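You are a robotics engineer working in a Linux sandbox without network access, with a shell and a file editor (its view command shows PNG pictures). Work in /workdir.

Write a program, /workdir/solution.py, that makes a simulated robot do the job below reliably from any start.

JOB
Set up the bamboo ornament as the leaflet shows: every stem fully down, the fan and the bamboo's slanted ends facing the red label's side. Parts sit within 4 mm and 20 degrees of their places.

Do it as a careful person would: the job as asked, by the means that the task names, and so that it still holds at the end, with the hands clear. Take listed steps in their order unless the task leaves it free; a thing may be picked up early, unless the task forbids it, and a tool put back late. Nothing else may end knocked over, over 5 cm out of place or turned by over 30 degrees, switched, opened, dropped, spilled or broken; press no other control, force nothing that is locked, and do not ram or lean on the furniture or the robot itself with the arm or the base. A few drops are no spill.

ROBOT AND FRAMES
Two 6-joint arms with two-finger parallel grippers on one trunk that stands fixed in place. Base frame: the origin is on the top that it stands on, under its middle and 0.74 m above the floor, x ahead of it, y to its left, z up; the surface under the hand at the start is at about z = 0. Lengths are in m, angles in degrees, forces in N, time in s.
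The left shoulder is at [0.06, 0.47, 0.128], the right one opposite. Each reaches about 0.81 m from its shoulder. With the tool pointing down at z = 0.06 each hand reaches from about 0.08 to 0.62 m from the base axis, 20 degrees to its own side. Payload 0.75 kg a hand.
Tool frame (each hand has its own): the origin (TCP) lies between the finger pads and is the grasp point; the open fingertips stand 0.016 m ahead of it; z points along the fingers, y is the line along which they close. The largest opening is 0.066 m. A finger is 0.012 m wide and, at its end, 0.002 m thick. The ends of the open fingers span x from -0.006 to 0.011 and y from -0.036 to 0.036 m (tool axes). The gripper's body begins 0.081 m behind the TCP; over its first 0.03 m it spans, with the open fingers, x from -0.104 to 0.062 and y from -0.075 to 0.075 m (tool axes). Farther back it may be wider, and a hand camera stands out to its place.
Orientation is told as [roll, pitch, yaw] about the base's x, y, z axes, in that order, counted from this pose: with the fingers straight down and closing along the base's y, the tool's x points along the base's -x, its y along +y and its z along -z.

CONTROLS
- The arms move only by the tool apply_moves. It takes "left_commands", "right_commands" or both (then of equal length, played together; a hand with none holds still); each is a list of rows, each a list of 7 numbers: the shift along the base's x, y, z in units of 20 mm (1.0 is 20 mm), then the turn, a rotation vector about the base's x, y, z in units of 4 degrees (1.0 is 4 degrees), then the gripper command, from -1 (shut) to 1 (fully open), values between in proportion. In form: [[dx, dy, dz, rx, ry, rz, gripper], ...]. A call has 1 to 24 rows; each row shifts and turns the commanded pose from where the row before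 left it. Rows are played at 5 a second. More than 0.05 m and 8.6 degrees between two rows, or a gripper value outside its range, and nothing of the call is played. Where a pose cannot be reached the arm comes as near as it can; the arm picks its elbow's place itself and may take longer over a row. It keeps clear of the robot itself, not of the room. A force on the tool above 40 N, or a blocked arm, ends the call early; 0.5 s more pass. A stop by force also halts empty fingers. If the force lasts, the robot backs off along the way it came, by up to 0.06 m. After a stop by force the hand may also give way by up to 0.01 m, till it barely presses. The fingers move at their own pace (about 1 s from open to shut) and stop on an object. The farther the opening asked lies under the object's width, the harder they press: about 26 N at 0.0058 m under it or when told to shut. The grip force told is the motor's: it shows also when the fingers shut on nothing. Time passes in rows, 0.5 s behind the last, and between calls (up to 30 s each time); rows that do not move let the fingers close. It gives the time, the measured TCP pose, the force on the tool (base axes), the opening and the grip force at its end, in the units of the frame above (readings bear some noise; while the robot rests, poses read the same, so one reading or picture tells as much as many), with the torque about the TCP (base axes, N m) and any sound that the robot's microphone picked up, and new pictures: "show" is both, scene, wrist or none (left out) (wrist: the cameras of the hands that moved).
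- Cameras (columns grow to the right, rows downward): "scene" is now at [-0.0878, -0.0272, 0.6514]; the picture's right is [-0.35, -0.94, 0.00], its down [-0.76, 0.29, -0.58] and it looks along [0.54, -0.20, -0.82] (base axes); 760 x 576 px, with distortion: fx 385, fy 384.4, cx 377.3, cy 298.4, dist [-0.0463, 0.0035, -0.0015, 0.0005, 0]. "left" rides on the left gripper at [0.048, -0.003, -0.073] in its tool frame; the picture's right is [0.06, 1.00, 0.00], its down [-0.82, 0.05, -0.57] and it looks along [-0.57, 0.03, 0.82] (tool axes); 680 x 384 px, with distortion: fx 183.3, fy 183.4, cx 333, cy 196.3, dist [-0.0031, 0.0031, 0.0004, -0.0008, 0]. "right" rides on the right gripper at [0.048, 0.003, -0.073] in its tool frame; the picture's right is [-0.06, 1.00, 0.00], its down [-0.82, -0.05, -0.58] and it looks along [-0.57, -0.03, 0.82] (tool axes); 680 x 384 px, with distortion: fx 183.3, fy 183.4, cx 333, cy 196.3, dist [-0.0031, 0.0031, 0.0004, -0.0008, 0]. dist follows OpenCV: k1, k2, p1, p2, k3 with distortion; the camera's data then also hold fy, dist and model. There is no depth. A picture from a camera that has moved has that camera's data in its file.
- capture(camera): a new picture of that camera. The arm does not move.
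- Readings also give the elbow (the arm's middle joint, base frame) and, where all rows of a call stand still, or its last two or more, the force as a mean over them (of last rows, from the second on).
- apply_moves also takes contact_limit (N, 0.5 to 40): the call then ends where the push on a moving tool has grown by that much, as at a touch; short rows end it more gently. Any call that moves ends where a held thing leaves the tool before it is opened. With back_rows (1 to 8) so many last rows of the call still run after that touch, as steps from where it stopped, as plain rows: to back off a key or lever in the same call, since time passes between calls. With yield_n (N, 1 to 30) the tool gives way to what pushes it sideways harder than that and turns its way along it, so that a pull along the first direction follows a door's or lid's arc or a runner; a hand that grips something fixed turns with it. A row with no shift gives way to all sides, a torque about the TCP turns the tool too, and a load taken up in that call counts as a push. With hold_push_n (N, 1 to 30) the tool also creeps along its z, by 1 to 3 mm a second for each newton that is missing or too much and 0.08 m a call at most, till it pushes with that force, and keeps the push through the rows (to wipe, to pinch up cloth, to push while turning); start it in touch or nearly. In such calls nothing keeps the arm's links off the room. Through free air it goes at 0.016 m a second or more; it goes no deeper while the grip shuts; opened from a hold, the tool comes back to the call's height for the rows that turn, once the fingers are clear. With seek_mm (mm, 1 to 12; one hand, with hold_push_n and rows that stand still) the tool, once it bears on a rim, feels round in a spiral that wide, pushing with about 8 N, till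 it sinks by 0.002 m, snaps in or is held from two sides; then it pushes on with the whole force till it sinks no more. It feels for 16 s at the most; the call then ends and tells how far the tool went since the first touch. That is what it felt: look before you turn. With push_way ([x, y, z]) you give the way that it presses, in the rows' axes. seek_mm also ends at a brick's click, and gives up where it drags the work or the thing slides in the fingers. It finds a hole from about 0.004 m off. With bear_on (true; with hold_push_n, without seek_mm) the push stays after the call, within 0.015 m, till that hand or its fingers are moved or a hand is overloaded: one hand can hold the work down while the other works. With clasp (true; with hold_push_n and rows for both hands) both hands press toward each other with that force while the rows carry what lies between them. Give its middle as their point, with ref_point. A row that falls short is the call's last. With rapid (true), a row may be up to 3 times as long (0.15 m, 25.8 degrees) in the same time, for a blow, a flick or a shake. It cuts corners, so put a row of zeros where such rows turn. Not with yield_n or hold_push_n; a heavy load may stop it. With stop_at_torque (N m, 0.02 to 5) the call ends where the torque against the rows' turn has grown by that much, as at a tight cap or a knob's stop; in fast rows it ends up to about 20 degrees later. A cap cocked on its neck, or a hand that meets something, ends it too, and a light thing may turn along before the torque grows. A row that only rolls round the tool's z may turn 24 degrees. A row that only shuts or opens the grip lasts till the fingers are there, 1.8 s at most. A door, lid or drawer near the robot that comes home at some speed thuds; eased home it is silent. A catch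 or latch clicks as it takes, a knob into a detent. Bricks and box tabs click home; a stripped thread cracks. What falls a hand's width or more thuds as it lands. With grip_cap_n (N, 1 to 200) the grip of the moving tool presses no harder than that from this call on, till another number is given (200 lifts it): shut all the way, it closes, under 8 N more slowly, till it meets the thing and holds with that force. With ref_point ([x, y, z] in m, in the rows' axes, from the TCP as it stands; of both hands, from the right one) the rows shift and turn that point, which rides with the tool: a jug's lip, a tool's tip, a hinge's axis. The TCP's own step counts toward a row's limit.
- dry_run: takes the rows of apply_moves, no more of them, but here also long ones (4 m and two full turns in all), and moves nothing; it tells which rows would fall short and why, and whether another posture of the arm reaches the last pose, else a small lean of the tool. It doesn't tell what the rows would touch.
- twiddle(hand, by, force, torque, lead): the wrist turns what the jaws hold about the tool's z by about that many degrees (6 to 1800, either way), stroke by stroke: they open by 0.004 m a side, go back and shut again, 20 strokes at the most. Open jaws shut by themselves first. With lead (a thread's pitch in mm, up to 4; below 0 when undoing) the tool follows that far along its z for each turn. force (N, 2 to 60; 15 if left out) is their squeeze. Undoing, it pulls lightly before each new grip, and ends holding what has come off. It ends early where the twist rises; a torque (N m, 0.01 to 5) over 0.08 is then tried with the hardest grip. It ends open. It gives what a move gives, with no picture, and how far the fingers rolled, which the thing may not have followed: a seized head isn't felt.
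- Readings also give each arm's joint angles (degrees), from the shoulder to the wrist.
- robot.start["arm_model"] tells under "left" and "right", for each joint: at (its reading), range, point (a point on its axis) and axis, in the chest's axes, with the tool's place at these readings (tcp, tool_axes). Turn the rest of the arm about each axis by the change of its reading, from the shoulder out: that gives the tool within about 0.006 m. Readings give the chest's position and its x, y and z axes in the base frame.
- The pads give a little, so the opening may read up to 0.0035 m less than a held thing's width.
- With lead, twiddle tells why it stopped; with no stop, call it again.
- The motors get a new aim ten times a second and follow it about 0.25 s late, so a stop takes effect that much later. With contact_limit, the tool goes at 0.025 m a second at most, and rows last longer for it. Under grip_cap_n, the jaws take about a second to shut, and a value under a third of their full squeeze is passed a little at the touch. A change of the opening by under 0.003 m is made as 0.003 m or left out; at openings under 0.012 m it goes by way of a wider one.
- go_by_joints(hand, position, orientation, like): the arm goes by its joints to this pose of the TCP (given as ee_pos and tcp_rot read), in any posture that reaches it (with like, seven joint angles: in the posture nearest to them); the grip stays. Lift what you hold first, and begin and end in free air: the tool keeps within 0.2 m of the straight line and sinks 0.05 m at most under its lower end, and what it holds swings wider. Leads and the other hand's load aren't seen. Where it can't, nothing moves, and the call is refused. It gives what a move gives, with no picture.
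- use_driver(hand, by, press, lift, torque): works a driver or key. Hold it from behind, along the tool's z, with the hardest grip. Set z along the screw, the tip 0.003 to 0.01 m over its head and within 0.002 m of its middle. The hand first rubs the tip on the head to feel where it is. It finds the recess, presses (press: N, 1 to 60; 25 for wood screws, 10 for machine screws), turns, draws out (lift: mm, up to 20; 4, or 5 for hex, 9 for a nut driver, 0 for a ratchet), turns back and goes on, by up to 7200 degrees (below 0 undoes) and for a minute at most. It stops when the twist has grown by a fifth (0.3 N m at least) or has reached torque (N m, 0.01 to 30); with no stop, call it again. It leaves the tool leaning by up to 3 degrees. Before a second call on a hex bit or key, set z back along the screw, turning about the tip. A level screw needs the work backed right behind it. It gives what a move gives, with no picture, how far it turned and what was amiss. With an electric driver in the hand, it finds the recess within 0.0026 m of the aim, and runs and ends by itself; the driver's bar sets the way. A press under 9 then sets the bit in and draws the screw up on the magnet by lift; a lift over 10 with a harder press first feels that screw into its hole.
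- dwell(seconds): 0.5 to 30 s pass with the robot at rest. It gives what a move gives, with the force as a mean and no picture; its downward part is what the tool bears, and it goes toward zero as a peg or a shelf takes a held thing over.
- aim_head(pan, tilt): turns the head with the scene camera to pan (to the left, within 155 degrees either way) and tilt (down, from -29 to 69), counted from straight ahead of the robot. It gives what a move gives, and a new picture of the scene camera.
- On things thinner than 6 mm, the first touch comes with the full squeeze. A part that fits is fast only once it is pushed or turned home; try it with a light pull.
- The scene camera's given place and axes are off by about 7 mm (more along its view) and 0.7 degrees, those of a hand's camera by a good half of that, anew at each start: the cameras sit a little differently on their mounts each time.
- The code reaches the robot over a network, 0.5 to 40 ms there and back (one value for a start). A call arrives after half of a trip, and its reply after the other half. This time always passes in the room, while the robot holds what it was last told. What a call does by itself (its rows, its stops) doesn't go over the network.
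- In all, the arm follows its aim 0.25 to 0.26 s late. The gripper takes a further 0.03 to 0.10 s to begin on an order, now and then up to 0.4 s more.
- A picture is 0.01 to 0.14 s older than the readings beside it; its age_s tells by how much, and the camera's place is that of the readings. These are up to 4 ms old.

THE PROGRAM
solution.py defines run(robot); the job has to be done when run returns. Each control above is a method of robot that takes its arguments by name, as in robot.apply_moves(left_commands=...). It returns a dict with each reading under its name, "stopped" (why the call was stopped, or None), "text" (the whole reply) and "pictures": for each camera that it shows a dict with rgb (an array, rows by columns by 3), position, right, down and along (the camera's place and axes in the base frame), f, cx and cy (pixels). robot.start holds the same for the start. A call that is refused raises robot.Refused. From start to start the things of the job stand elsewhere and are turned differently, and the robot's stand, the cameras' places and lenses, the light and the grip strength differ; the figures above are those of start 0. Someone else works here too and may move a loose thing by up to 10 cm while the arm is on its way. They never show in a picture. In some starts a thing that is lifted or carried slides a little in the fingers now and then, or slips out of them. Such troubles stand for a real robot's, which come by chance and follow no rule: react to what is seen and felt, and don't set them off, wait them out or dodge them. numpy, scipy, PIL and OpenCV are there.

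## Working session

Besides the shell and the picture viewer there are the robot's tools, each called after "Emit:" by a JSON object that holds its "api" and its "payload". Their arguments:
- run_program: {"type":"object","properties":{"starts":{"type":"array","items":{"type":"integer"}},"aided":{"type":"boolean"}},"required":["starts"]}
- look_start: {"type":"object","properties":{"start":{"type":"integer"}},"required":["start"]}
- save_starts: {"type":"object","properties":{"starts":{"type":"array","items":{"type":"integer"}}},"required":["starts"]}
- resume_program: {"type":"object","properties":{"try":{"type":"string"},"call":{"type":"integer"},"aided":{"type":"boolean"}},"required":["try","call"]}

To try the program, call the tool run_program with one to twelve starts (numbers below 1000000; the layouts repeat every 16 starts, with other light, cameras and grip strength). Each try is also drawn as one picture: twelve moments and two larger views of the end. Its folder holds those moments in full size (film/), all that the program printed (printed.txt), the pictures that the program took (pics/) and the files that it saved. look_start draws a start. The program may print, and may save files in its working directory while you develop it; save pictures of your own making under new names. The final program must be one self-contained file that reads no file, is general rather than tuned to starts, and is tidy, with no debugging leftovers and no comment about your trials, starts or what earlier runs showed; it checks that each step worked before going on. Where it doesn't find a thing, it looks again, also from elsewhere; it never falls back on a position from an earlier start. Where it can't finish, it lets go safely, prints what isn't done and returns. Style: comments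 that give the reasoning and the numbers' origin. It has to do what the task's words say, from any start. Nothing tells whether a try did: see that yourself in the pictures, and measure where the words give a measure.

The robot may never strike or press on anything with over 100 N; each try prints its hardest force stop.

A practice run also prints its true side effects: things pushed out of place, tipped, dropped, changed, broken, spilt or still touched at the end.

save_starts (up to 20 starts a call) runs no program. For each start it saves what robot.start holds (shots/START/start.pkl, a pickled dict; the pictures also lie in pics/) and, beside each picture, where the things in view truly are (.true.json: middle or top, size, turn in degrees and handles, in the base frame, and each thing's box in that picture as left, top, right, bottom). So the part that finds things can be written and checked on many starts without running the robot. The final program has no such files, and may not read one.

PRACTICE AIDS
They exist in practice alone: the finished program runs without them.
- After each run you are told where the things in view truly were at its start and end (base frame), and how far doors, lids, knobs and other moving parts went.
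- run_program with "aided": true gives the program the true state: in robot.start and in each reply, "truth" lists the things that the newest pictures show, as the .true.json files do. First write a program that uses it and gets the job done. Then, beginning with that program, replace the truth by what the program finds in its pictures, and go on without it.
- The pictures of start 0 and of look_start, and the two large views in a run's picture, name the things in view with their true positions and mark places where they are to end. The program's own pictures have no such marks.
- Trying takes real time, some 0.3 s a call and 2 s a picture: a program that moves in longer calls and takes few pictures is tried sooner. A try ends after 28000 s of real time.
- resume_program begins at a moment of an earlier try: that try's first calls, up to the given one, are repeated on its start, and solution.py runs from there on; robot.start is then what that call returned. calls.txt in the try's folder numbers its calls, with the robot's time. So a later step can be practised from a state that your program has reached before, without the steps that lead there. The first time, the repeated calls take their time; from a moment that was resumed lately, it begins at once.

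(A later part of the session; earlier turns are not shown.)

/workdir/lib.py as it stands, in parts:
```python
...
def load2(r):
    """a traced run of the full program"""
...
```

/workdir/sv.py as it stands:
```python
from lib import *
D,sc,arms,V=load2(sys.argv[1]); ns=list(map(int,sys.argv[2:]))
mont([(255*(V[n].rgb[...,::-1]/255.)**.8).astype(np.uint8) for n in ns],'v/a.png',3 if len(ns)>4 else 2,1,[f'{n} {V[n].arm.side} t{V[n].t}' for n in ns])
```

```bash
cd /workdir && cat t96.py; echo ------; cat t98.py; echo -----; cat lib.py | head -120; grep -n "def tool_facing" -A6 src/b_kin.py
```

```text
from lib import *
for r,view,ip in ('020_start117',59,4),('020_start120',82,3),('018_start72',16,3):
    D,sc,arms,V=restore(r,view); A=list(arms.values())
    for p in sc.parts[3:5]:
        if p.upright: continue
        G=GRASPS[PINE]; pl=Plan(A,p,4,0); print(r,p.frame[:3,3]/MM,p.frame[:3,2].round(2).tolist(),[ (h,s.frame[:2,3]/MM) for h,s in sc.stands.items()])
        for a in A:
            c=G.rate(lambda *g: picking_ease(a,p,*g),G.usable); print('  ',a.side,'pick %.1f'%c.min(),np.isfinite(c).sum(),'home %.1f'%pl.home[a].min(),'tot %.1f'%(c+pl.home[a]).min(), sorted({(int(G.height[w]),int(G.tilt[w]),int(G.depth[w])) for w in np.flatnonzero(np.isfinite(c).any(1))})[:12])
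        print('  ',pl.first_grasp()[0])
------
from lib import *
D,sc,arms,V=restore('020_start120',82); a=arms['right']; p=[p for p in sc.parts[3:5] if p.frame[1,3]<-.4][0]; G=GRASPS[PINE]
rng=np.random.default_rng(0); N=12000
up=np.arctan2(p.frame[2,1],p.frame[2,0]); print('holds',PINE.holds)
for flip in 0,180:
  for name,hs,w in ('head',(82,112),.028),('stem',(26,52),.0116):
    h=rng.uniform(*hs,N); t=rng.uniform(20,130,N); d=rng.uniform(-12 if name=='stem' else -9,0,N); az=rng.uniform(-40,40,N)
    T=along(Z,h*MM)@tool_facing(up+np.pi+az*DEG,t*DEG)@along(Z,d*MM)@turn(Z,flip*DEG)
    for arm in arms.values():
        c=picking_ease(arm,p,T,w); ok=np.flatnonzero(np.isfinite(c))
        if not len(ok): print(flip,name,arm.side,'none'); continue
        ok=ok[np.argsort(c[ok])]; print(flip,name,arm.side,len(ok),[('%.0f %.0f %.0f %.0f: %.1f'%(h[i],t[i],d[i],az[i],c[i])) for i in ok[:5]], 'range t',np.percentile(t[ok],[0,100]),'az',np.percentile(az[ok],[0,100]),'h',np.percentile(h[ok],[0,100]))
T=p.frame@along(Z,95*MM)@tool_facing(up+np.pi,80*DEG)@along(Z,-7*MM); q=posture(T,a.shoulder)[0]; print(q/DEG)
c,r=arm_balls(q,a.shoulder,gripper_balls(.038)); n=len(gripper_balls(.038))
print('own',((norm(c[:n:3,None]-c[None,-4:])-r[:n:3,None]-r[-4:]).min()/MM)); hand=gripper_balls(WIDEST); g=gaps(carry(links(q-a.errors[:6],SHOULDERS['right'])[0],hand[:,:3]),hand[:,3],[a.guard]); print('guard',g.min()/MM,g.argmin())
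print([((s.frame[:3,3]/MM).round().tolist(),int((s.distance(c)-r).argmin()),round((s.distance(c)-r).min()/MM)) for s in sc.around(p) if (s.distance(c)-r).min()<.02])
-----
import pickle,sys,time,types,glob
exec(''.join(open(f).read() for f in sorted(glob.glob('/workdir/src/*.py'))+['/workdir/dev/util.py']))
from mont import mont
def load(r):
    D=pickle.load(open(f'/workdir/runs/{r}/views.pkl','rb')); rob=types.SimpleNamespace(start=D['start']); scene=Scene()
    arms={s:Arm(rob,s,scene) for s in('right','left')}; arms['right'].other,arms['left'].other=arms['left'],arms['right']
    for s in arms: arms[s].errors=D['errors'][s]
    V=[]
    for d in D['views']:
        v=View.__new__(View); v.arm=arms[d['side']]; v.lens=v.arm.lens; v.__dict__.update({k:d[k] for k in d if k!='side'}); v.__dict__.setdefault('screen',None); v.place(); v.bits=(colour_bits(v.rgb)|OPEN)*v.lens.open_area(v.arm.camera,v.opening); V.append(v)
    scene.base=D['base']; return scene,arms,V
def rect(v,frame,x,y,res=.25):
    xs=np.arange(x[0],x[1],res); ys=np.arange(y[1],y[0],-res); P=np.stack([*np.meshgrid(xs,ys),np.zeros((len(ys),len(xs)))],-1)*MM
    uv=v.pixels(carry(frame,P.reshape(-1,3))).reshape(len(ys),len(xs),2).astype(np.float32)
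    return cv2.remap(v.rgb[...,::-1].copy(),uv[...,0],uv[...,1],cv2.INTER_CUBIC)
def ticks(im,x,y,res=.25,step=10):
    im=im.copy()
    for t in range(int(np.ceil(x[0]/step))*step,int(x[1]),step):
        c=int((t-x[0])/res); cv2.line(im,(c,im.shape[0]-8),(c,im.shape[0]),(255,255,0),1); cv2.putText(im,str(t),(c-8,im.shape[0]-10),0,.3,(255,255,0),1)
    for t in range(int(np.ceil(y[0]/step))*step,int(y[1]),step):
        r=int((y[1]-t)/res); cv2.line(im,(0,r),(8,r),(255,255,0),1); cv2.putText(im,str(t),(10,r+3),0,.3,(255,255,0),1)
    return im

def recal(sc,arms,V):
    S=[(v,*h) for v in V if v.tag=='survey' for h in [find_holes(v)] if h]; sc.base,m=calibrate([arms['right'],arms['left']],S)
    for v in V: v.place()
    b=[t for v in V for t in v.truth or [] if t['name']=='ornament base']
    if b: sc.off=sc.base[:3,3]-np.array(b[0]['centre'])*[1,1,0]

RUNS=sorted(r[5:] for r in glob.glob('/workdir/runs/00[89]_*'.replace('/workdir/','')))
import os
def loadc(r):
    """load, with a cached recalibration"""
    sc,arms,V=load(r); f=f'/workdir/runs/{r}/cal.pkl'
    if not os.path.exists(f):
        S=[(v,*h) for v in V if v.tag.startswith(('survey','close')) for h in [find_holes(v)] if h]; A=[arms['right'],arms['left']]
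        base,m=calibrate(A,S); base,m=calibrate(A,[s for s,x in zip(S,m) if x<1.1])
        pickle.dump((base,{s:a.errors for s,a in arms.items()}),open(f,'wb'))
    sc.base,e=pickle.load(open(f,'rb'))
    for s in arms: arms[s].errors=e[s]
    for v in V: v.place()
    b=[t for v in V for t in v.truth or [] if t['name']=='ornament base'][0]
    c=np.array(b['centre'])*[1,1,0]; sc.T=shift(sc.base[:3,3]-c)
    return sc,arms,V
def things(V):
    th={}
    for v in V:
        for t in v.truth or []:
            n=t['name']
            if n=='pine sprig':
                k=[k for k in th if k.startswith('pine') and norm(np.subtract(th[k]['centre'],t['centre']))<.02]
                n=k[0] if k else f'pine{len(th)}'
            th.setdefault(n,t)
    return th
def true_scene(sc,V):
    th=things([v for v in V if v.tag=='survey']); allth=things(V)
    sc.parts=[Part(KINDS[t['name']],sc.T@truth_frame(t)) for t in th.values() if t['name'] in KINDS]; sc.stands={}
    for n,t in allth.items():
        F=sc.T@shift(np.array(t['centre'])*[1,1,0])@turn(Z,t.get('yaw',0)*DEG)
        if 'stand' in n:
            a,b=np.array(t['size'][:2])*500; sc.stands[round(a),round(b)]=Solid(F,(-a,a),(-b,b),(0,28))
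        if 'leaflet' in n: sc.leaflet=F@along(Y,-.0965)
    sc.unseen=[]
def draw(v,look,frame,im=None,col=(0,255,255),k=1,solids=None):
    if im is None: im=cv2.resize(v.rgb[...,::-1],None,fx=k,fy=k,interpolation=cv2.INTER_CUBIC)
    P=outline(look,frame,v)[0]; W=carry(frame,P)
    if solids is not None and len(W): W=W[unhidden(v.eye,W,solids)]
    for x,y in (v.pixels(W)+.5)*k-.5: cv2.circle(im,(int(round(x)),int(round(y))),1 if k>2 else 0,col,-1)
    return im
def crop(v,look,frames,size=300,solids=None,gamma=.7):
    P=v.pixels(carry(frames[0],np.vstack([p.points for p in look.pieces]))); P=np.clip(P,0,v.lens.size); c=(P.min(0)+P.max(0))/2; h=max((P.max(0)-P.min(0)).max()/2*1.2,20); k=size/2/h
    M=np.array([[k,0,size/2-k*c[0]],[0,k,size/2-k*c[1]]]); im=cv2.warpAffine(v.rgb[...,::-1],M,(size,size),flags=cv2.INTER_CUBIC); im=(255*(im/255.)**gamma).astype(np.uint8)
    for F,col in zip(frames,[(255,255,0),(0,0,255),(255,0,255)]):
        W=carry(F,outline(look,F,v)[0])
        if solids is not None and len(W): W=W[unhidden(v.eye,W,solids)]
        for x,y in v.pixels(W)@M[:,:2].T+M[:,2]: cv2.circle(im,(int(round(x*8)),int(round(y*8))),6,col,-1,cv2.LINE_AA,3)
    return im
def err(p,F):
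    """centre error (mm), axis error, yaw error"""
    c=np.array([[0,0,p.kind.length*MM/2]]); d=(carry(F,c)-carry(p.frame,c))[0]/MM
    return d,np.arccos(np.clip(F[:3,2]@p.frame[:3,2],-1,1))/DEG,(wrapped((heading(F)-heading(p.frame))*(2 if p.kind is FAN else 1))/(2 if p.kind is FAN else 1)/DEG if p.kind.faces else 0)
def paint(v):
    im=(cv2.cvtColor(v.rgb,cv2.COLOR_RGB2GRAY)[...,None]*np.ones(3)*.3).astype(np.uint8)
    for b,c in [(PALE,(200,200,200)),(WOOD,(120,190,210)),(BROWN,(20,70,140)),(NEEDLES,(200,160,0)),(GREEN,(0,220,0)),(GOLD,(0,255,255)),(RED,(0,0,255)),(PINK,(200,130,255)),(PURPLE,(255,0,150))]: im[v.bits&b>0]=c
    im[v.bits==0]=0
    return im

def load2(r):
    """a traced run of the full program"""
    if not r.startswith('/'): r=glob.glob(f'/workdir/runs/*{r}')[-1]
    D=pickle.load(open(f'{r}/views.pkl','rb')); rob=types.SimpleNamespace(start=D['start']); scene=Scene()
    arms={s:Arm(rob,s,scene) for s in('right','left')}; arms['right'].other,arms['left'].other=arms['left'],arms['right']
    for s in arms: arms[s].errors=D['errors'][s]
    class VS:
        def __init__(s): s.c={}
        def __len__(s): return len(D['views'])
        def __getitem__(s,n):
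            if isinstance(n,slice): return [s[i] for i in range(*n.indices(len(s)))]
            if n not in s.c:
                d=D['views'][n]
                v=View.__new__(View); v.arm=arms[d['side']]; v.lens=v.arm.lens; v.__dict__.update({k:d[k] for k in d if k not in('side','jpg')}); v.raw=cv2.imdecode(d['jpg'],1); v.n=n; v.place(); s.c[n]=v
            return s.c[n]
    V=VS(); S=[V[i] for i,d in enumerate(D['views']) if d['tag']=='survey']
    for a in arms.values(): balance(a.lens,[v for v in S if v.arm is a])
    for v in S: v.place()
    return D,scene,arms,V
def set_state(sc,st):
    sc.base,sc.leaflet=st['base'],st['leaflet']; sc.unseen=[]
    sc.stands={h:Solid(f@along(Z,-STAND_TOP/2*MM),(-h[0],h[0]),(-h[1],h[1]),(0,STAND_TOP)) for h,f in st['stands'].items()}
    for p,(F,lost,holder) in zip(sc.parts,st['parts']): p.place=F; p.lost=lost or bool(holder)
def fit_views(D,V,n):
    f=D['fits'][n]; vs=[V[i] for i in f['views']]
    for v,c in zip(vs,f['cams']): v.camera=c
    return f,vs
def kind_of(name): return next(k for k in ORDER if k.name==name)
def restore(r,view,call=None):
    """the state at a view (or at a later call with the same grips)"""
    D,sc,arms,V=load2(r); v=V[view]; set_state(sc,v.state); mv=D['moves']
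    def at(c):
        for a in arms.values():
39:def tool_facing(azimuth, tilt):
40-    """The tool tilted from straight down toward an azimuth, its camera on the lower side."""
41-    return turn(Z, azimuth) @ turn(Y, np.pi - np.asarray(tilt))
42-
43-
44-# The gripper as balls (x, y, z, radius in mm, tool axes), from the task's figures and from
45-# pictures of one hand taken by the other. A finger is a wedge: (z, from x, to x, thickness).
```

```bash
cd /workdir && cat src/b_kin.py src/bb_looks.py; sed -n 245,330p runs/020_start115/log.txt | cut -c1-220
```

```text
# ---------------------------------------------------------------- the arm's geometry
# Link lengths and the upper arm's crank are those of robot.start["arm_model"]. The joint limits
# are its ranges less a reserve; the wrist is kept bent one way, clear of its singular posture,
# so that every tool pose has one posture and the robot's own choice agrees with ours.
UPPER_ARM, CRANK, FOREARM, WRIST_TO_TCP = 0.30594, 11.31 * DEG, 0.3, 0.19974
SHOULDERS = {"left": np.array([0.06, 0.47, 0.128]), "right": np.array([0.06, -0.47, 0.128])}
LOWEST = np.array([-165, -96, 22, -162, 14, -162]) * DEG
HIGHEST = np.array([165, 65, 170, 162, 120, 162]) * DEG
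WIDEST = 0.066


def links(q, shoulder):
    """Tool pose, elbow and wrist for joint angles q (..., 6)."""
    upper = turn(Z, q[..., 0]) @ turn(Y, q[..., 1] + CRANK)
    fore = upper @ turn(Y, q[..., 2] - CRANK)
    tool = fore @ turn(Z, q[..., 3]) @ turn(Y, q[..., 4]) @ turn(Z, q[..., 5])
    elbow = shoulder + UPPER_ARM * upper[..., :3, 2]
    wrist = elbow + FOREARM * fore[..., :3, 2]
    tool[..., :3, 3] = wrist + WRIST_TO_TCP * tool[..., :3, 2]
    return tool, elbow, wrist


def posture(tool, shoulder):
    """Joint angles for tool poses, and how far they keep from the limits (below 0: no way)."""
    wrist = tool[..., :3, 3] - WRIST_TO_TCP * tool[..., :3, 2] - shoulder
    waist = np.arctan2(wrist[..., 1], wrist[..., 0])
    cosine = (norm(wrist) ** 2 - UPPER_ARM ** 2 - FOREARM ** 2) / (2 * UPPER_ARM * FOREARM)
    bend = np.arccos(np.clip(cosine, -1, 1))
    lean = (np.arctan2(norm(wrist[..., :2]), wrist[..., 2])
            - np.arctan2(FOREARM * np.sin(bend), UPPER_ARM + FOREARM * np.cos(bend)))
    hand = turn(Y, -lean - bend) @ turn(Z, -waist) @ tool
    q = np.stack([waist, lean - CRANK, bend + CRANK,
                  np.arctan2(hand[..., 1, 2], hand[..., 0, 2]),
                  np.arccos(np.clip(hand[..., 2, 2], -1, 1)),
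                  np.arctan2(hand[..., 2, 1], -hand[..., 2, 0])], -1)
    return q, np.minimum(q - LOWEST, HIGHEST - q).min(-1)


def tool_facing(azimuth, tilt):
    """The tool tilted from straight down toward an azimuth, its camera on the lower side."""
    return turn(Z, azimuth) @ turn(Y, np.pi - np.asarray(tilt))


# The gripper as balls (x, y, z, radius in mm, tool axes), from the task's figures and from
# pictures of one hand taken by the other. A finger is a wedge: (z, from x, to x, thickness).
FINGER = [(15, -3, 8, 2.5), (10, -4.5, 9.5, 4), (4, -7, 11.5, 6), (-3, -9.5, 13.5, 8.5),
          (-12, -13, 16.5, 11.5), (-23, -17, 20, 15.5), (-35, -22, 24, 19.5),
          (-47, -25, 27, 23), (-65, -21, 22, 26)]
FINGER_BALLS = MM * np.array([(x, t / 2, z, t / 2) for z, x0, x1, t in FINGER for x in
                              np.linspace(x0 + t / 2, x1 - t / 2, 3 if z < 0 else 4)])
BODY_BALLS = MM * np.array(
    [(x, y, -86, 12) for x in (-11, 12) for y in np.linspace(-66, 66, 9)]      # finger rail
    + [(-30, y, -86, 12) for y in (-18, 0, 18)] + [(-50, 0, -100, 16)]        # bracket
    + [(-86, 0, -116, 33), (48, 0, -82, 19), (32, 0, -92, 12)]                # both cameras
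    + [(-10, 0, -113, 33), (-5, 0, -145, 32), (0, 0, -175, 34), (0, 0, -200, 36)])  # to the wrist


def gripper_balls(opening):
    """(n, 4) in tool axes, the fingers first."""
    finger = FINGER_BALLS + [0, opening / 2, 0, 0]
    return np.vstack([finger, finger * [1, -1, 1, 1], BODY_BALLS])


def arm_balls(q, shoulder, on_tool):
    """Centres (..., n, 3) and radii (n) of the whole arm, with the given balls on its tool."""
    tool, elbow, wrist = links(q, shoulder)
    fore = np.linspace(0, 0.86, 7)[:, None]
    upper = np.linspace(0.56, 0.88, 4)[:, None]
    centres = np.concatenate([carry(tool, on_tool[:, :3]),
                              elbow[..., None, :] * (1 - fore) + wrist[..., None, :] * fore,
                              shoulder * (1 - upper) + elbow[..., None, :] * upper], -2)
    return centres, np.r_[on_tool[:, 3], [0.045] * 7, [0.055] * 4]


# ---------------------------------------------------------------- obstacles

class Solid:
    """A box with rounded upright edges; fully rounded, a cylinder. Sizes in mm, in its frame.
    Its top may be cut off at a slant, down by `slant` mm toward -y, or be domed."""

    def __init__(self, frame, x, y, z, rounding=0.0, slant=0.0, dome=0.0):
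        spans = MM * np.array([x, y, z], float)
        self.half = (spans[:, 1] - spans[:, 0]) / 2
        self.frame = frame @ shift(spans.mean(1))
        self.rounding, self.slant, self.dome = rounding * MM, slant * MM, dome * MM
        self.extent = np.abs(self.frame[:3, :3]) @ self.half

    def lowered(self, drop):
        solid = copy(self)
        solid.frame = shift(-drop * Z) @ self.frame
        return solid

    def distance(self, points):
        local = (points - self.frame[:3, 3]) @ self.frame[:3, :3]
        beyond = np.abs(local) - self.half
        side = corner_distance(beyond[:, 0], beyond[:, 1], self.rounding)
        distance = corner_distance(side, beyond[:, 2], self.dome)
        if self.slant:
            normal = unit(np.array([0, -self.slant, 2 * self.half[1]]))
            distance = np.maximum(distance, (local - self.half) @ normal)
        return distance


def corner_distance(a, b, radius):
    a, b = a + radius, b + radius
    return np.hypot(np.maximum(a, 0), np.maximum(b, 0)) + np.minimum(np.maximum(a, b), 0) - radius


def block(frame, half_x, half_y, height):
    return Solid(frame, (-half_x, half_x), (-half_y, half_y), (0, height))


def cylinder(frame, radius, z, **top):
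    return Solid(frame, (-radius, radius), (-radius, radius), z, radius, **top)


AMPLE = 0.03  # gaps are not worked out beyond this


def gaps(centres, radii, solids, balls=None):
    """The gap between each ball and the nearest solid, or the nearest of some other balls."""
    points = centres.reshape(-1, 3)
    size = np.broadcast_to(radii, centres.shape[:-1]).ravel()
    gap = np.full(len(points), AMPLE)
    columns = np.ascontiguousarray(points.T)

    def within(middle, extent):
        near = np.flatnonzero(np.abs(columns[2] - middle[2]) < size + (extent[2] + AMPLE))
        for i in (1, 0):
            near = near[np.abs(columns[i, near] - middle[i]) < size[near] + (extent[i] + AMPLE)]
        return near

    for solid in solids:
        near = within(solid.frame[:3, 3], solid.extent)
        if len(near):
            gap[near] = np.minimum(gap[near], solid.distance(points[near]) - size[near])
    if balls is not None:
        others, other_radii = balls
        low, high = (others - other_radii[:, None]).min(0), (others + other_radii[:, None]).max(0)
        near = within((low + high) / 2, (high - low) / 2)
        for some in np.array_split(near, len(near) // 4000 + 1):
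            apart = cdist(points[some], others) - other_radii
            gap[some] = np.minimum(gap[some], apart.min(1) - size[some])
    return gap.reshape(centres.shape[:-1])


# ---------------------------------------------------------------- how things look
# Each pixel gets a bit for every colour that it could be. The ranges of hue (degrees), saturation
# and brightness hold about nine in ten pixels of that surface, in light and in shade.
COLOUR_RANGES = [
    ((46, 102), (0.56, 1), (14, 170)),    # bamboo
    ((68, 132), (0.2, 0.64), (8, 160)),   # pine needles, the kale's outer leaves
    ((25, 48), (0.85, 1), (60, 255)),     # the fan
    ((-2, 12), (0.55, 1), (30, 255)),     # berries, the fan's sun, the label
    ((-23, -1), (0.3, 0.95), (40, 255)),  # plum blossom
    ((-80, -22), (0.3, 1), (25, 255)),    # kale
    ((10, 29), (0.33, 0.85), (18, 175)),  # stems
    ((27, 62), (0.22, 0.84), (100, 255)),  # light wood, the bamboos' cut
    ((-120, 240), (0, 0.25), (125, 255)),  # paper, the base's top
    ((5, 45), (0.3, 0.8), (30, 215)),     # the leaflet's brown pictures
    ((-120, 240), (0, 1), (0, 75))]       # holes, deep shade, the robot
LIT_GREEN = ((68, 105), (0.33, 1), (150, 255))  # a bamboo that lies has the lamps full on it
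GREEN, NEEDLES, GOLD, RED, PINK, PURPLE, BROWN, WOOD, PALE, PRINT, DARK, OPEN = (
    1 << bit for bit in range(len(COLOUR_RANGES) + 1))  # OPEN: not covered by the own fingers
DARKER, YELLOWER = unit(np.array([(-1, -1, -1), (1.5, 0.7, -1.5)]))  # tints, as directions in RGB
TABLE_TINT = np.array([1.04, 1, 0.91])  # in the light that these ranges are for
PART_COLOURS = GREEN | NEEDLES | GOLD | RED | PINK | PURPLE


def colour_bits(rgb):
    hsv = cv2.cvtColor(cv2.GaussianBlur(rgb.astype(np.float32), (3, 3), 0.6), cv2.COLOR_RGB2HSV)
    hsv[..., 0] = (hsv[..., 0] + 120) % 360 - 120
    bits = np.zeros(rgb.shape[:2], np.uint16)
    for bit, ranges in [*enumerate(COLOUR_RANGES), (0, LIT_GREEN)]:
        bits |= (cv2.inRange(hsv, *zip(*ranges)) > 0).astype(np.uint16) << bit
    return bits


def ring(radius, z, count=24, slope=0.0, start=0.0):
    angle = (np.arange(count) + start) * 2 * np.pi / count
    x, y = radius * np.cos(angle), radius * np.sin(angle)
    return np.c_[x, y, z + slope * y]


class Look:
    """A thing's appearance, given in mm in its own frame.
    Patches are bits of its surface, for finding it: each has a place, an area (as a vector along
    its normal), the colours that speak for it and those that say nothing. They come in numbered
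    sections, which all count alike.
    Points around it are such that its main colour has to end before them.
    Pieces give the outlines that serve to measure it: convex hulls of points or, if they have
    `normals`, closed lines on its surface, with their inside to the left. That inside is known
    by its colours or by a tint against the outside. The real line strays from theirs by `rough`."""

    Piece = namedtuple("Piece", "points rough colours tint normals")

    def __init__(self, colour=0):
        self.colour = colour
        self.points, self.areas, self.around = np.zeros((3, 0, 3), np.float32)
        self.good, self.idle, self.sections = np.zeros((3, 0), np.uint16)
        self.pieces = []

    def add_patches(self, section, points, areas, good, idle=0):
        self.sections = np.append(self.sections, np.full(len(points), section))
        self.points = np.vstack([self.points, MM * points], dtype=np.float32)
        self.areas = np.vstack([self.areas, np.broadcast_to(areas, points.shape)], dtype=np.float32)
        self.good = np.append(self.good, np.full(len(points), good, np.uint16))
        self.idle = np.append(self.idle, np.full(len(points), idle, np.uint16))

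    def add_around(self, *points):
        self.around = np.vstack([self.around, *(MM * np.array(p) for p in points)], dtype=np.float32)

    def add_piece(self, points, rough, colours=0, tint=(0, 0, 0), normals=None):
        colours = np.broadcast_to(colours, len(points)).astype(np.uint16)
        self.pieces.append(self.Piece(MM * points, rough * MM, colours, tint, normals))

    def add_round_patches(self, section, profile, count, good, idle=0, keep=None):
        """Of the surface turned from a profile [(z, radius)], a ring of them every 7 mm or so."""
        for (z0, r0), (z1, r1) in zip(profile, profile[1:]):
            rings = max(1, round(np.hypot(z1 - z0, r1 - r0) / 7))
            for n in range(rings):
                z, r = z0 + (z1 - z0) * (n + 0.5) / rings, r0 + (r1 - r0) * (n + 0.5) / rings
                start = 0.382 * len(self.points) / count  # staggered by the golden angle
                points = ring(max(r - 1, 0), z, count, start=start)
                areas = ring(z1 - z0, r0 - r1, count, start=start)
                kept = keep(points) if keep else slice(None)
                self.add_patches(section, points[kept], areas[kept] * 2 * np.pi * r / count / rings,
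                                 good, idle)

    def add_flat_patches(self, section, frame, x, y, step, good, idle=0):
        """Of a rectangle in the x-y plane of a frame (whose position is in mm as well)."""
        counts = [max(1, round((high - low) / step)) for low, high in (x, y)]
        points = grid(*(np.linspace(low, high, 2 * count + 1)[1::2]
                        for (low, high), count in zip((x, y), counts)), [0])
        area = (x[1] - x[0]) * (y[1] - y[0]) / len(points)
        self.add_patches(section, carry(frame, points), area * frame[:3, 2], good, idle)


      fit#153 gold  [98, 99] 0.81/30  [-1.1 -0.5  6.4 -0.6  0.7 -0.4] TRUE [ 0.6  0.  -0.9] tilt 1/1 yaw 155.0/-25
      fit#154 gold  [98, 99] 0.81/30  [-1.1 -0.4  6.4 -0.6  0.7 -0.2] TRUE [ 0.6 -0.  -0.9] tilt 1/1 yaw 155.0/-24
     sight -> foot [-1.1 -0.2 14. ] axis [1.  0.5]
     lower (-0.6 0.4 8.7|3.1) (0.2 0.3 5.4|3.9) (0.7 0.7 1.8|3.1) (-0.1 0.4 -1.2|2.7) (0.9 0.5 -4.4|4.5) (-0.2 -0.2 -8.4|3.0) (0.6 0.3 -13.9|3.6) (0.8 -0.0 -19.5|3.0)
      fit#155 gold  [100, 101] 0.65/25  [-0.5  0.1  1.  -0.2  0.9 -0. ] TRUE [ 0.2 -0.9  1.9] tilt 1/2 yaw 155.0/-23
      fit#156 gold  [100, 101] 0.66/26  [-1.2 -0.   4.4  0.2 -0.1 -0.9] TRUE [ 0.3 -1.  -1.5] tilt 1/1 yaw 155.0/-24
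      fit#157 gold  [100, 101] 0.62/26  [-1.2  0.   4.   0.2 -0.1 -0.8] TRUE [ 0.2 -1.  -1.1] tilt 1/1 yaw 155.0/-24
      fit#158 gold  [100, 101] 0.64/26  [-1.2  0.   4.5  0.1 -0.1 -0.8] TRUE [ 0.3 -1.  -1.6] tilt 1/1 yaw 155.0/-24
      fit#159 gold  [100, 101, 102] 0.50/36  [-0.4  0.4  1.2  0.3  0.3 -0.2] TRUE [-0.4 -0.8  1.5] tilt 1/1 yaw 155.0/-23
      fit#160 gold  [100, 101, 102] 0.53/37  [-1.1  0.6  3.2  0.1 -0.5 -0.1] TRUE [-0.3 -1.  -0.5] tilt 1/1 yaw 155.0/-23
      fit#161 gold  [100, 101, 102] 0.63/30  [-1.   0.2  3.   0.2  0.4 -0.7] TRUE [ 0.2 -0.9 -0.3] tilt 1/1 yaw 155.0/-24
      fit#162 gold  [100, 101, 102] 0.61/26  [ 1.2  0.5 -0.1  2.6 -8.2  0.8] TRUE [-6.7  0.6  2.6] tilt 1/7 yaw 155.0/-22
      fit#163 gold  [100, 101, 102, 103] 0.57/30  [-0.8  0.3  3.   0.1  0.6 -0.2] TRUE [ 0.1 -0.8 -0. ] tilt 1/2 yaw 155.0/-23
      fit#164 gold  [100, 101, 102, 103] 0.55/38  [-1.   0.4  2.9  0.4 -0.4 -0.6] TRUE [-0.3 -0.9  0.1] tilt 1/1 yaw 155.0/-24
      fit#165 gold  [100, 101, 102, 103] 0.56/37  [-1.1  0.7  4.2  0.  -0.4  0.1] TRUE [-0.3 -1.1 -1.2] tilt 1/1 yaw 155.0/-23
      fit#166 gold  [100, 101, 102, 103] 0.59/31  [-1.2  1.4  3.9 -1.3  0.1  2.3] TRUE [ 0.1 -1.2 -0.9] tilt 1/2 yaw 155.0/-21
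[604 c279 cpu86 r95636] recover ('TROUBLE', Unseen('the gold fan is not seen in the fingers'), [0.0029, 0.0655])
[608 c281 cpu86 r95643] put_down 
[628 c289 cpu87 r95678] search 
      fit#167 short [104, 105, 106, 107, 108] 0.84/118  [-0.8 -0.8 -0.5 -0.8  0.1  0.2] TRUE [1.5 1.  0.9] tilt 0/1 yaw -19.0/-18 col 0.38
      fit#168 middl [104, 105, 106, 107, 108] 0.94/54  [ 0.4 -0.  -0.5  0.1 -0.2  0.2] TRUE [ 0.3 -0.   0.7] tilt 0/0 yaw -25.0/-25 col 0.00
      fit#169 tall  [104, 105, 106, 107, 108] 1.01/23  [ 0.2  0.1 -0.3 -0.1  0.   0.1] TRUE [-0.5 -0.   1. ] tilt 0/1 yaw -22.0/-21 col 0.21
      fit#170 pine  [104, 105, 106, 107, 108] 0.98/94  [ 0.4  0.1 -0.4 -0.2 -0.1  0. ] TRUE [ 0.7  0.1 -0.1] tilt 0/0 yaw -148.0/-174 col 0.65
      fit#171 pine  [104, 105, 106, 107, 108] 0.81/83  [-0.  -0.2 -0.2  0.4 -0.1  0. ] TRUE [-0.5 -0.1 -0.1] tilt 0/0 yaw 97.0/-154 col 0.63
      fit#172 berry [104, 105, 106, 107, 108] 1.19/133  [-0.2 -0.3 -0.1 -0.3 -0.1  0. ] TRUE [ 0.9 -0.3  0.2] tilt 0/0 yaw 101.0/-84 col 0.77
      fit#173 plum  [104, 105, 106, 107, 108] 0.81/22  [ 0.   0.2 -0.1 -0.2  0.3  0. ] TRUE [ 0.1 -1.3  0.8] tilt 0/0 yaw -6.0/146 col 0.07
      fit#174 kale  [104, 105, 106, 107, 108] 1.33/216  [-0.7  0.5 -0.   0.1 -0.2  0. ] TRUE [-1.3  0.3 -0.8] tilt 0/0 yaw 66.0/158 col 0.65
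      fit#175 block [104, 105, 106, 107, 108] 0.54/294  [-2.7 -1.2  0.   0.   0.   0.3] 
[661 c297 cpu92 r95720] take_stock 5
    find gold fan 5 1.05/203 [319.5  -6.5  33.9] [ 0.4 -0.9  0. ]
     take_stock -> 
       short bamboo [ 227.8 -189.    35.1] [ 0. -0.  1.] -19 
       middle bamboo [ 197.  -175.7   35.2] [-0.  0.  1.] -26 
       tall bamboo [ 226.2 -150.    34.8] [ 0. -0.  1.] -21 
       pine sprig [ 275.3 -167.    35.5] [-0.  0.  1.] -174 
       pine sprig [ 181.8 -125.8   35.3] [ 0. -0.  1.] -154 
       berry sprig [ 257.5 -216.3   34.9] [-0. -0.  1.] -84 
       plum blossom sprig [ 157.2 -171.6   34.7] [0. 0. 1.] 146 
       gold fan [319.5  -6.5  33.9] [ 0.4 -0.9  0. ] -157 
       kale rosette [200.7 -37.2   0.8] [-0. -0.  1.] 158 
       stands [((64, 64), array([ 380.4, -388.7]))] leaflet (array([ 497.1, -111.7]), -95)
     first_grasp -> cost 6.5
[661 c297 cpu95 r95722] pick ('right', 'gold fan', 'h48 t70 d-7 az350', 'TRUE [-1.3  0.4  0. ] tilt 90/90 yaw -157.0/-157')
      fit#183 gold  [109] 0.87/117  [-1.1  0.2 -0.2  0.2  0.6  1.2] TRUE [-2.  -0.1 -1.1] tilt 90/90 yaw -157.0/-159 col 0.28
       settle [-1.2  0.9  1.9  1.  -0.5 -0.3] 0 [-1.2  0.9  1.9  1.  -0.5 -0.3]
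[679 c304 cpu96 r95746] recover ('TROUBLE', Trouble('something holds the right hand up'), [0.04, 0.0655])
[679 c304 cpu96 r95746] search 
      fit#184 short [110, 111, 112, 113, 114] 1.01/18  [-0.2 -0.  -0.1  0.  -0.3  0.3] TRUE [0.8 0.4 0.5] tilt 0/0 yaw -19.0/-18 col -0.25
      fit#185 middl [110, 111, 112, 113, 114] 0.27/12  [-0.1 -0.  -1.  -0.3 -0.1  0.1] TRUE [ 0.7 -0.2  1.3] tilt 0/1 yaw -25.0/-25 col 0.21
      fit#186 tall  [110, 111, 112, 113, 114] 0.44/84  [-0.1 -0.3 -0.5  0.5 -0.1 -2.8] TRUE [-0.1  0.3  1.2] tilt 0/1 yaw -22.0/-24 col 0.35
      fit#187 pine  [110, 111, 112, 113, 114] 0.71/89  [ 0.1 -0.2  0.  -0.1  0.8  0. ] TRUE [-0.  -0.3 -0.5] tilt 0/1 yaw -148.0/-174 col 0.39
      fit#188 pine  [110, 111, 112, 113, 114] 0.00/0  [0. 0. 0. 0. 0. 0.] TRUE [-0.4  0.  -0.2] tilt 0/1 yaw 97.0/-154 col 0.00
      fit#189 berry [110, 111, 112, 113, 114] 1.24/43  [-0.   0.2  0.9 -0.4  0.   0. ] TRUE [ 0.4 -0.3 -0.7] tilt 0/0 yaw 101.0/-84 col 0.20
      fit#190 plum  [110, 111, 112, 113, 114] 0.00/0  [0. 0. 0. 0. 0. 0.] TRUE [ 0.2 -1.4  0.8] tilt 0/0 yaw -6.0/146 col 0.00
      fit#191 kale  [110, 111, 112, 113, 114] 1.34/120  [-0.5  0.4 -0.9  0.3 -0.2  0. ] TRUE [-0.8 -0.4  0. ] tilt 0/0 yaw 66.0/158 col 0.59
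      fit#192 block [110, 111, 112, 113, 114] 0.82/256  [-2.4 -0.4  0.   0.   0.   0.4] 
[723 c315 cpu100 r95793] take_stock 5
    find gold fan 5 1.08/255 [319.2  -6.4  33.3] [ 0.4 -0.9  0. ]
     take_stock -> 
       short bamboo [ 228.1 -189.6   35.1] [ 0. -0.  1.] -18 
       middle bamboo [ 197.3 -176.3   35.2] [-0.  0.  1.] -26 
       tall bamboo [ 226.5 -150.6   34.8] [ 0. -0.  1.] -21 
       pine sprig [ 275.6 -167.5   35.5] [-0.  0.  1.] -174 
       pine sprig [ 182.  -126.4   35.3] [ 0. -0.  1.] -154 
       berry sprig [ 257.8 -216.8   34.9] [-0. -0.  1.] -84 
       plum blossom sprig [ 157.5 -172.3   34.7] [0. 0. 1.] 146 
       gold fan [319.2  -6.4  33.3] [ 0.4 -0.9  0. ] -157 
       kale rosette [200.7 -37.2   0.8] [-0. -0.  1.] 158 
       stands [((64, 64), array([ 380.4, -388.7]))] leaflet (array([ 497.1, -111.7]), -95)
     first_grasp -> cost 8.1
[723 c315 cpu103 r95796] pick ('right', 'gold fan', 'h35 t70 d-12 az40', 'TRUE [-1.5 -0.2  0.4] tilt 90/90 yaw -157.0/-157')
      fit#200 gold  [115] 1.14/112  [-1.5 -0.7  0.4 -0.3  0.5 -0.4] TRUE [-1.6  0.1 -1.6] tilt 90/90 yaw -157.0/-158 col 0.77
       settle [-0.   0.8  2.6 -0.4 -1.  -0.3] 0 [-0.   0.8  2.6 -0.4 -1.  -0.3]
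       settle [ 0.2  0.9 -1.8 -0.4  0.1 -0.2] 0 [ 0.2  0.9 -1.8 -0.4  0.1 -0.2]
       shut 10.4 29.1
      fit#201 gold  [116] 1.48/52  [ 0.   0.4 -0.6  0.4 -0.7 -0. ] TRUE [-0.5  0.5 -2.9] tilt 90/89 yaw -158.0/-157
     pick -> width 10.4 force [ 1.6 -1.2 -6.1]
     seating -> cost 3.3
[742 c323 cpu103 r95816] insert ('right', 'turned 0')
      base True [-0.2  1.1  0.1]
      fit#202 gold  [117, 118] 1.22/176  [ 1.8 -0.4 -0.3  0.   0.8 -3.9] TRUE [ 1.1 -0.   0.1] tilt 1/1 yaw -24.0/-28
     sight -> foot [ 1.3 -0.7 -0.7] axis [ 0.8 -0.1]
      base True [-0.1 -1.3  0.1]
      fit#203 gold  [119, 120] 0.97/127  [-0.1  0.3  0.8  0.  -0.7  3.6] TRUE [ 0.9 -0.  -0.5] tilt 1/1 yaw -20.0/-20
     sight -> foot [ 0.5  1.1 21.5] axis [-0.8  0.1]
       settle [ 0.3  1.5  0.9 -3.  -0.7 -1.6] 1 [-0.8  1.3  0.3 -0.6  0.3 -0.1]
```

```bash
cd /workdir && grep -n -m3 "stands" runs/020_start115/log.txt | cut -c1-200; grep -n -A12 -m1 "take_stock ->" runs/020_start115/log.txt | cut -c1-200; python - <<'E'
from lib import *
D,sc,arms,V=load2('020_start115')
for i in (0,1,2,3,104,105,106,109):
    print(i,[(t['name'],np.round(np.array(t['centre'])*1000).tolist(),t.get('yaw')) for t in V[i].truth or [] if 'stand' in t['name'] or 'fan' in t['name']])
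E
python sv.py 020_start115 104 105 106 109 110 115; grep -n "STAND" src/c_parts.py
```

```text
22:       stands [((64, 64), array([ 380.4, -388.7]))] leaflet (array([ 497.1, -111.7]), -95)
285:       stands [((64, 64), array([ 380.4, -388.7]))] leaflet (array([ 497.1, -111.7]), -95)
313:       stands [((64, 64), array([ 380.4, -388.7]))] leaflet (array([ 497.1, -111.7]), -95)
12:     take_stock -> 
13-       short bamboo [367.   21.5   6.5] [-0. -0.  1.] -134 
14-       middle bamboo [372.6 -33.6   6.6] [-0.  0.  1.] -16 
15-       tall bamboo [362.1  75.7   6.8] [-0.  0.  1.] -50 
16-       pine sprig [ 418.2 -278.2   15.8] [-0.5  0.9  0. ] -151 
17-       pine sprig [ 167.7 -501.9   15.2] [ 0.9 -0.3  0. ] -111 
18-       berry sprig [ 343.5 -351.7    5.8] [-0.  0.  1.] 83 
19-       plum blossom sprig [ 341.  -423.2    6.7] [-0. -0.  1.] 53 
20-       gold fan [296.5 -25.3  -0.1] [-0.  0.  1.] 138 
21-       kale rosette [200.7 -37.2   0.8] [-0. -0.  1.] 158 
22-       stands [((64, 64), array([ 380.4, -388.7]))] leaflet (array([ 497.1, -111.7]), -95)
23-     survey -> ([0.46, 0.32, 0.42, 0.34, 0.38, 0.33, 0.37, 0.16, 0.25, 0.42, 0.35, 0.33, 0.27, 0.31, 0.37], array([ 210.9, -186.8]), np.float64(-23.86888130807631), [array([-0.5, -0. , -0.2,  0.5, 
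24-[102 c25 cpu42 r94806] fill ================ 0 short bamboo
0 [('gold fan', [296.0, -25.0, 51.0], -44.0), ('sprig stand', [383.0, -387.0, 14.0], -91.0), ('bamboo stand', [332.0, 19.0, 14.0], -84.0)]
1 [('gold fan', [296.0, -25.0, 51.0], -44.0), ('sprig stand', [383.0, -387.0, 14.0], -91.0)]
2 [('gold fan', [296.0, -25.0, 51.0], -44.0), ('bamboo stand', [332.0, 19.0, 14.0], -84.0), ('sprig stand', [383.0, -387.0, 14.0], -91.0)]
3 [('gold fan', [296.0, -25.0, 51.0], -44.0), ('bamboo stand', [332.0, 19.0, 14.0], -84.0), ('sprig stand', [383.0, -387.0, 14.0], -91.0)]
104 [('gold fan', [337.0, -47.0, 34.0], -157.0), ('bamboo stand', [331.0, 26.0, 14.0], -83.0)]
105 [('gold fan', [337.0, -47.0, 34.0], -157.0), ('sprig stand', [380.0, -388.0, 14.0], -91.0), ('bamboo stand', [331.0, 26.0, 14.0], -83.0)]
106 [('gold fan', [337.0, -47.0, 34.0], -157.0), ('bamboo stand', [331.0, 26.0, 14.0], -83.0)]
109 [('gold fan', [337.0, -47.0, 34.0], -157.0), ('bamboo stand', [331.0, 26.0, 14.0], -83.0), ('sprig stand', [380.0, -388.0, 14.0], -91.0)]
178:STAND_TOP, STAND_FLOOR = 28, 6
182:    look = block_look(half_x, half_y, STAND_TOP)
183:    look.add_flat_patches(0, shift(STAND_TOP * Z), (-half_x, half_x), (-half_y, half_y), 11,
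205:STANDS = {half: stand_look(*half) for half in ((83, 64), (64, 64))}  # the bamboos', the sprigs'
```

View /workdir/v/a.png

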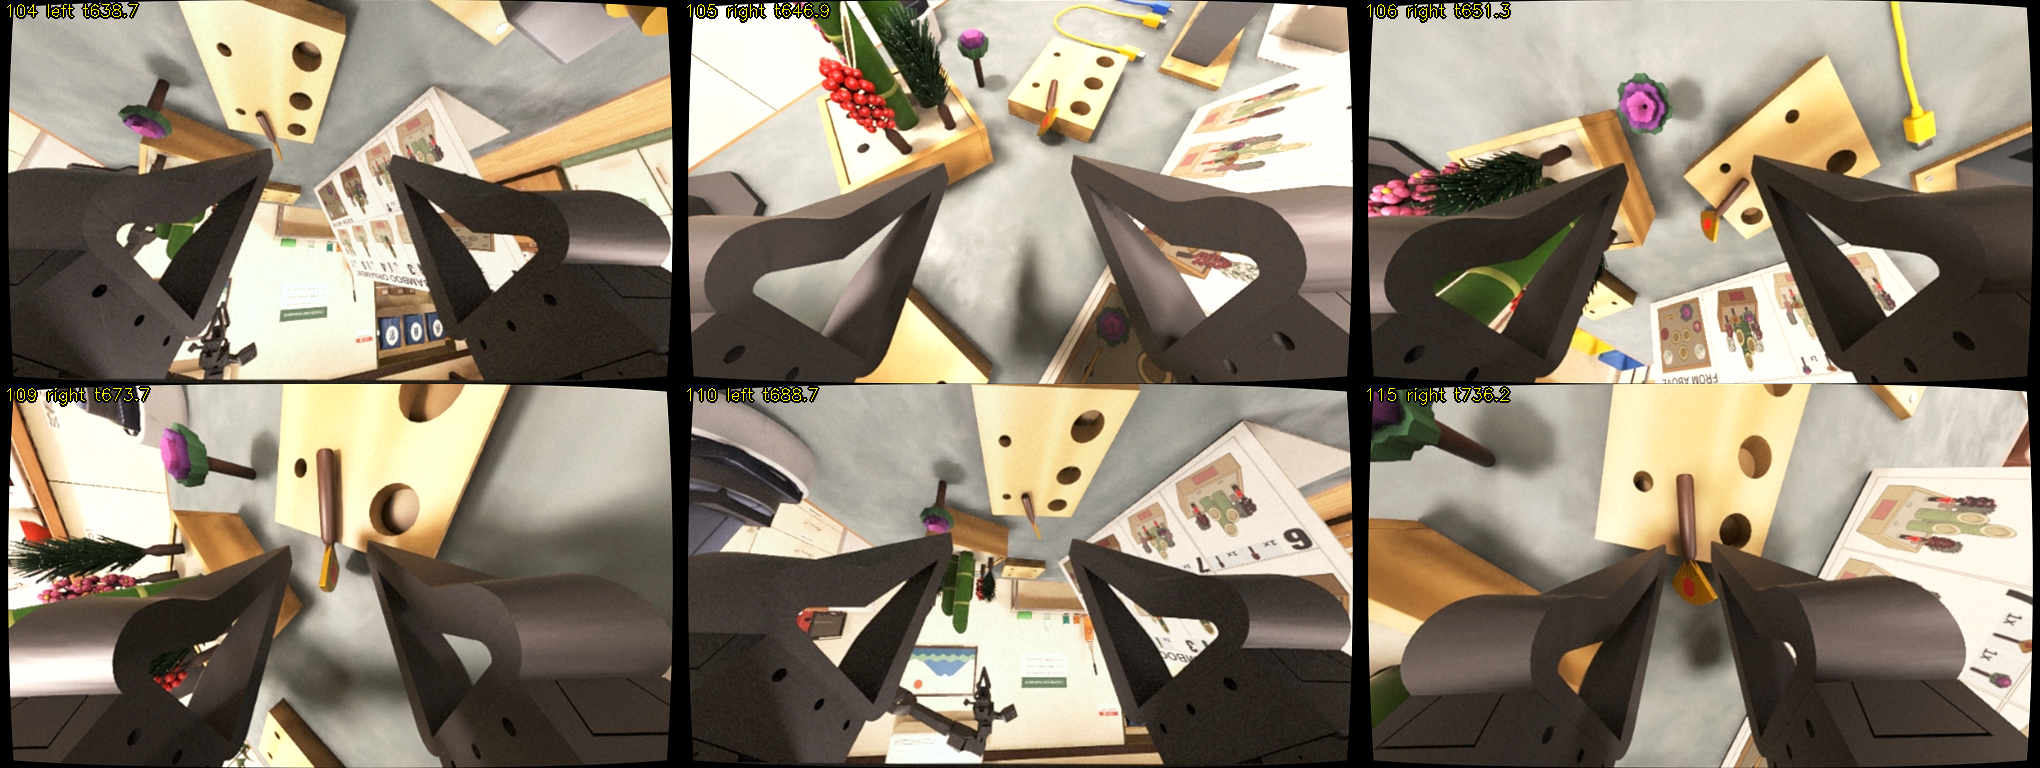

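```bash
cd /workdir && for r in runs/01[3-9]_* runs/020_*; do echo "$(basename $r) $(grep -m1 'stands \[' $r/log.txt | grep -o '(\(83\|64\), 64)' | tr '\n' ' ')"; done | awk '{ if (NF<5) print }'; sed -n 1,12p runs/020_start115/log.txt | cut -c1-200; sed -n 150,207p src/c_parts.py; cat t62.py
```

```text
014_start1 
014_start15 
014_start7 
016_start57 
016_start58 
019_start97 (83, 64) 
020_start114 (64, 64) 
020_start115 (64, 64) 
[0 c0 cpu2 r94536] survey 
[102 c25 cpu12 r94676] take_stock 17
    find tall bamboo 17 0.90/687 [362.2  75.6   6.8] [-0.  0.  1.]
    find middle bamboo 17 0.73/714 [372.5 -33.7   6.7] [-0.  0.  1.]
    find short bamboo 17 0.86/499 [367.   21.5   6.5] [-0. -0.  1.]
    find plum blossom sprig 17 0.82/211 [ 341.4 -423.2    6.7] [-0. -0.  1.]
    find berry sprig 17 1.18/165 [ 343.4 -351.9    5.4] [-0.  0.  1.]
    find gold fan 17 0.69/182 [296.7 -25.3  -0.1] [-0.  0.  1.]
    find kale rosette 17 1.26/176 [200.7 -37.2   0.9] [-0. -0.  1.]
    find pine sprig 17 1.23/259 [ 418.3 -278.3   15.8] [-0.5  0.9  0. ]
    find pine sprig 17 1.08/237 [ 167.8 -501.9   15.3] [ 0.9 -0.4 -0. ]
     take_stock -> 


def block_look(half_x, half_y, height):
    """The outline of a wooden block and of its top."""
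    look = Look(WOOD)
    look.add_around(grid([-half_x - 8, half_x + 8], np.linspace(-half_y, half_y, 5), [height]),
                    grid(np.linspace(-half_x, half_x, 5), [-half_y - 8, half_y + 8], [height]))
    top = grid([-half_x, half_x], [-half_y, half_y], [height])[[0, 2, 3, 1]]
    look.add_piece(np.vstack([top, top * [1, 1, 0]]), 0.5, WOOD | PALE | BROWN | GOLD)
    look.add_piece(top, 0.25, WOOD | PALE, normals=Z)
    return look


def base_look():
    look = block_look(BASE_HALF, BASE_HALF, RIM_TOP)
    for quarter in range(4):
        side = turn(Z, quarter * 90 * DEG)
        wall = side @ shift(-BASE_HALF * Y) @ turn(X, 90 * DEG)
        look.add_flat_patches(0, side @ shift(RIM_TOP * Z), (-75, 68), (-74, -68), 14, WOOD, PART_COLOURS)
        look.add_flat_patches(1, side @ shift(BASE_TOP * Z), (-62, 62), (-66, -56), 20, PALE | WOOD, PART_COLOURS)
        look.add_flat_patches(2, wall, (-75, 75), (2, 14), 20, WOOD | GOLD | BROWN)
        look.add_flat_patches(3, wall, (-24, 24), (24, 44), 12, WOOD | GOLD | BROWN if quarter else RED)
    for mouth, radius in zip(HOLE_MOUTHS / MM, HOLE_RADII / MM):
        look.add_patches(4, mouth + ring(0.5 * radius, 0, 3), 50 * Z, DARK | BROWN | PART_COLOURS)
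        look.add_piece(mouth + ring(radius, 0), 0.1, tint=DARKER, normals=Z)
    return look


STAND_TOP, STAND_FLOOR = 28, 6


def stand_look(half_x, half_y):
    look = block_look(half_x, half_y, STAND_TOP)
    look.add_flat_patches(0, shift(STAND_TOP * Z), (-half_x, half_x), (-half_y, half_y), 11,
                          WOOD, PART_COLOURS | BROWN)
    return look


# The leaflet's frame lies in the middle of its lower edge, its face toward -y.
LEAFLET_HALF, LEAFLET_SLOPE, LEAFLET_LEAN = 210, 300, 28 * DEG


def leaflet_look():
    """Its three brown pictures, and the blank paper around them."""
    look, sheet = Look(), shift([-5, 0, 0]) @ turn(X, 90 * DEG - LEAFLET_LEAN)
    for x, y in ((92, 190), (20, 120)), ((-12, 55), (25, 55)), ((-188, -128), (168, 212)):
        look.add_flat_patches(0, sheet, x, y, 14, PRINT, PART_COLOURS)
    for x, y in (((-205, 205), (3, 14)), ((66, 84), (14, 125)), ((196, 208), (14, 280)),
                 ((-40, -22), (14, 135)), ((-208, -198), (14, 240)), ((-205, -120), (226, 238)),
                 ((-205, 205), (140, 148))):
        look.add_flat_patches(1, sheet, x, y, 16, PALE)
    return look


BASE_LOOK, LEAFLET_LOOK = base_look(), leaflet_look()
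STANDS = {half: stand_look(*half) for half in ((83, 64), (64, 64))}  # the bamboos', the sprigs'


# inventory benchmark on traced runs: all survey views, and the first round only
from lib import *
R=['012_start0','012_start15','013_start1','013_start6','013_start7']+['015_start%d'%s for s in(48,50,51,52,53,56,57,58,60,61,62,91)]+['019_start97','019_start90','018_start72','017_start67','019_start86']
half=int(sys.argv[1]); step=int(sys.argv[2])
tot=[]
for r in R[half::2]:
    D,sc,arms,V=load2(r); S=[V[i] for i,d in enumerate(D['views']) if d['tag']=='survey']
    set_state(sc,D["views"][len(S)]["state"])
    b=[t for v in S for t in v.truth or [] if t['name']=='ornament base'][0]; sc.T=shift(sc.base[:3,3]-np.array(b['centre'])*[1,1,0]); lf=sc.leaflet
    true_scene(sc,S); t0=time.time(); o=[]; S=S[::step]
    me=Scene(); me.base=sc.base; me.leaflet=lf
    for part in sorted(me.parts,key=lambda p:(p.kind is PINE,-p.kind.length)):
        k=part.kind; f=find_part(k,None,S,me)
        if f is None: o.append(k.name[:4]+' none'); tot.append((0,0)); continue
        vs=best_views(S,axis_points(k,f.frame),5); ag=agreement(k.look,f.frame[None],vs,[v.sees(carry(f.frame,k.look.points),me.things()) for v in vs])[0]
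        if f.merit>.62*k.plain: part.put(f.frame)
        p=min([p for p in sc.parts if p.kind is k],key=lambda p:norm(p.point(50)-f.frame[:3,3])); d,t,y=err(p,f.frame)
        good=norm(d)<10 and t<15; tot.append((good,f.merit/k.plain))
        if not good or f.merit<.8*k.plain or ag<.25: o.append('%s %.0f/%.0f/%.0f [%.2f c%.2f]'%(k.name[:4],norm(d),t,y,f.merit/k.plain,ag))
    print(r[-2:],'; '.join(o),'%.1fs'%(time.time()-t0),flush=True)
tot=np.array(tot); print('good %d/%d  mean merit %.3f  false accepted %d'%(tot[:,0].sum(),len(tot),tot[tot[:,0]>0,1].mean(),((tot[:,0]==0)&(tot[:,1]>.62)).sum()))grep: runs/014_start1/log.txt: No such file or directory
grep: runs/014_start15/log.txt: No such file or directory
grep: runs/014_start7/log.txt: No such file or directory
grep: runs/016_start57/log.txt: No such file or directory
grep: runs/016_start58/log.txt: No such file or directory
```

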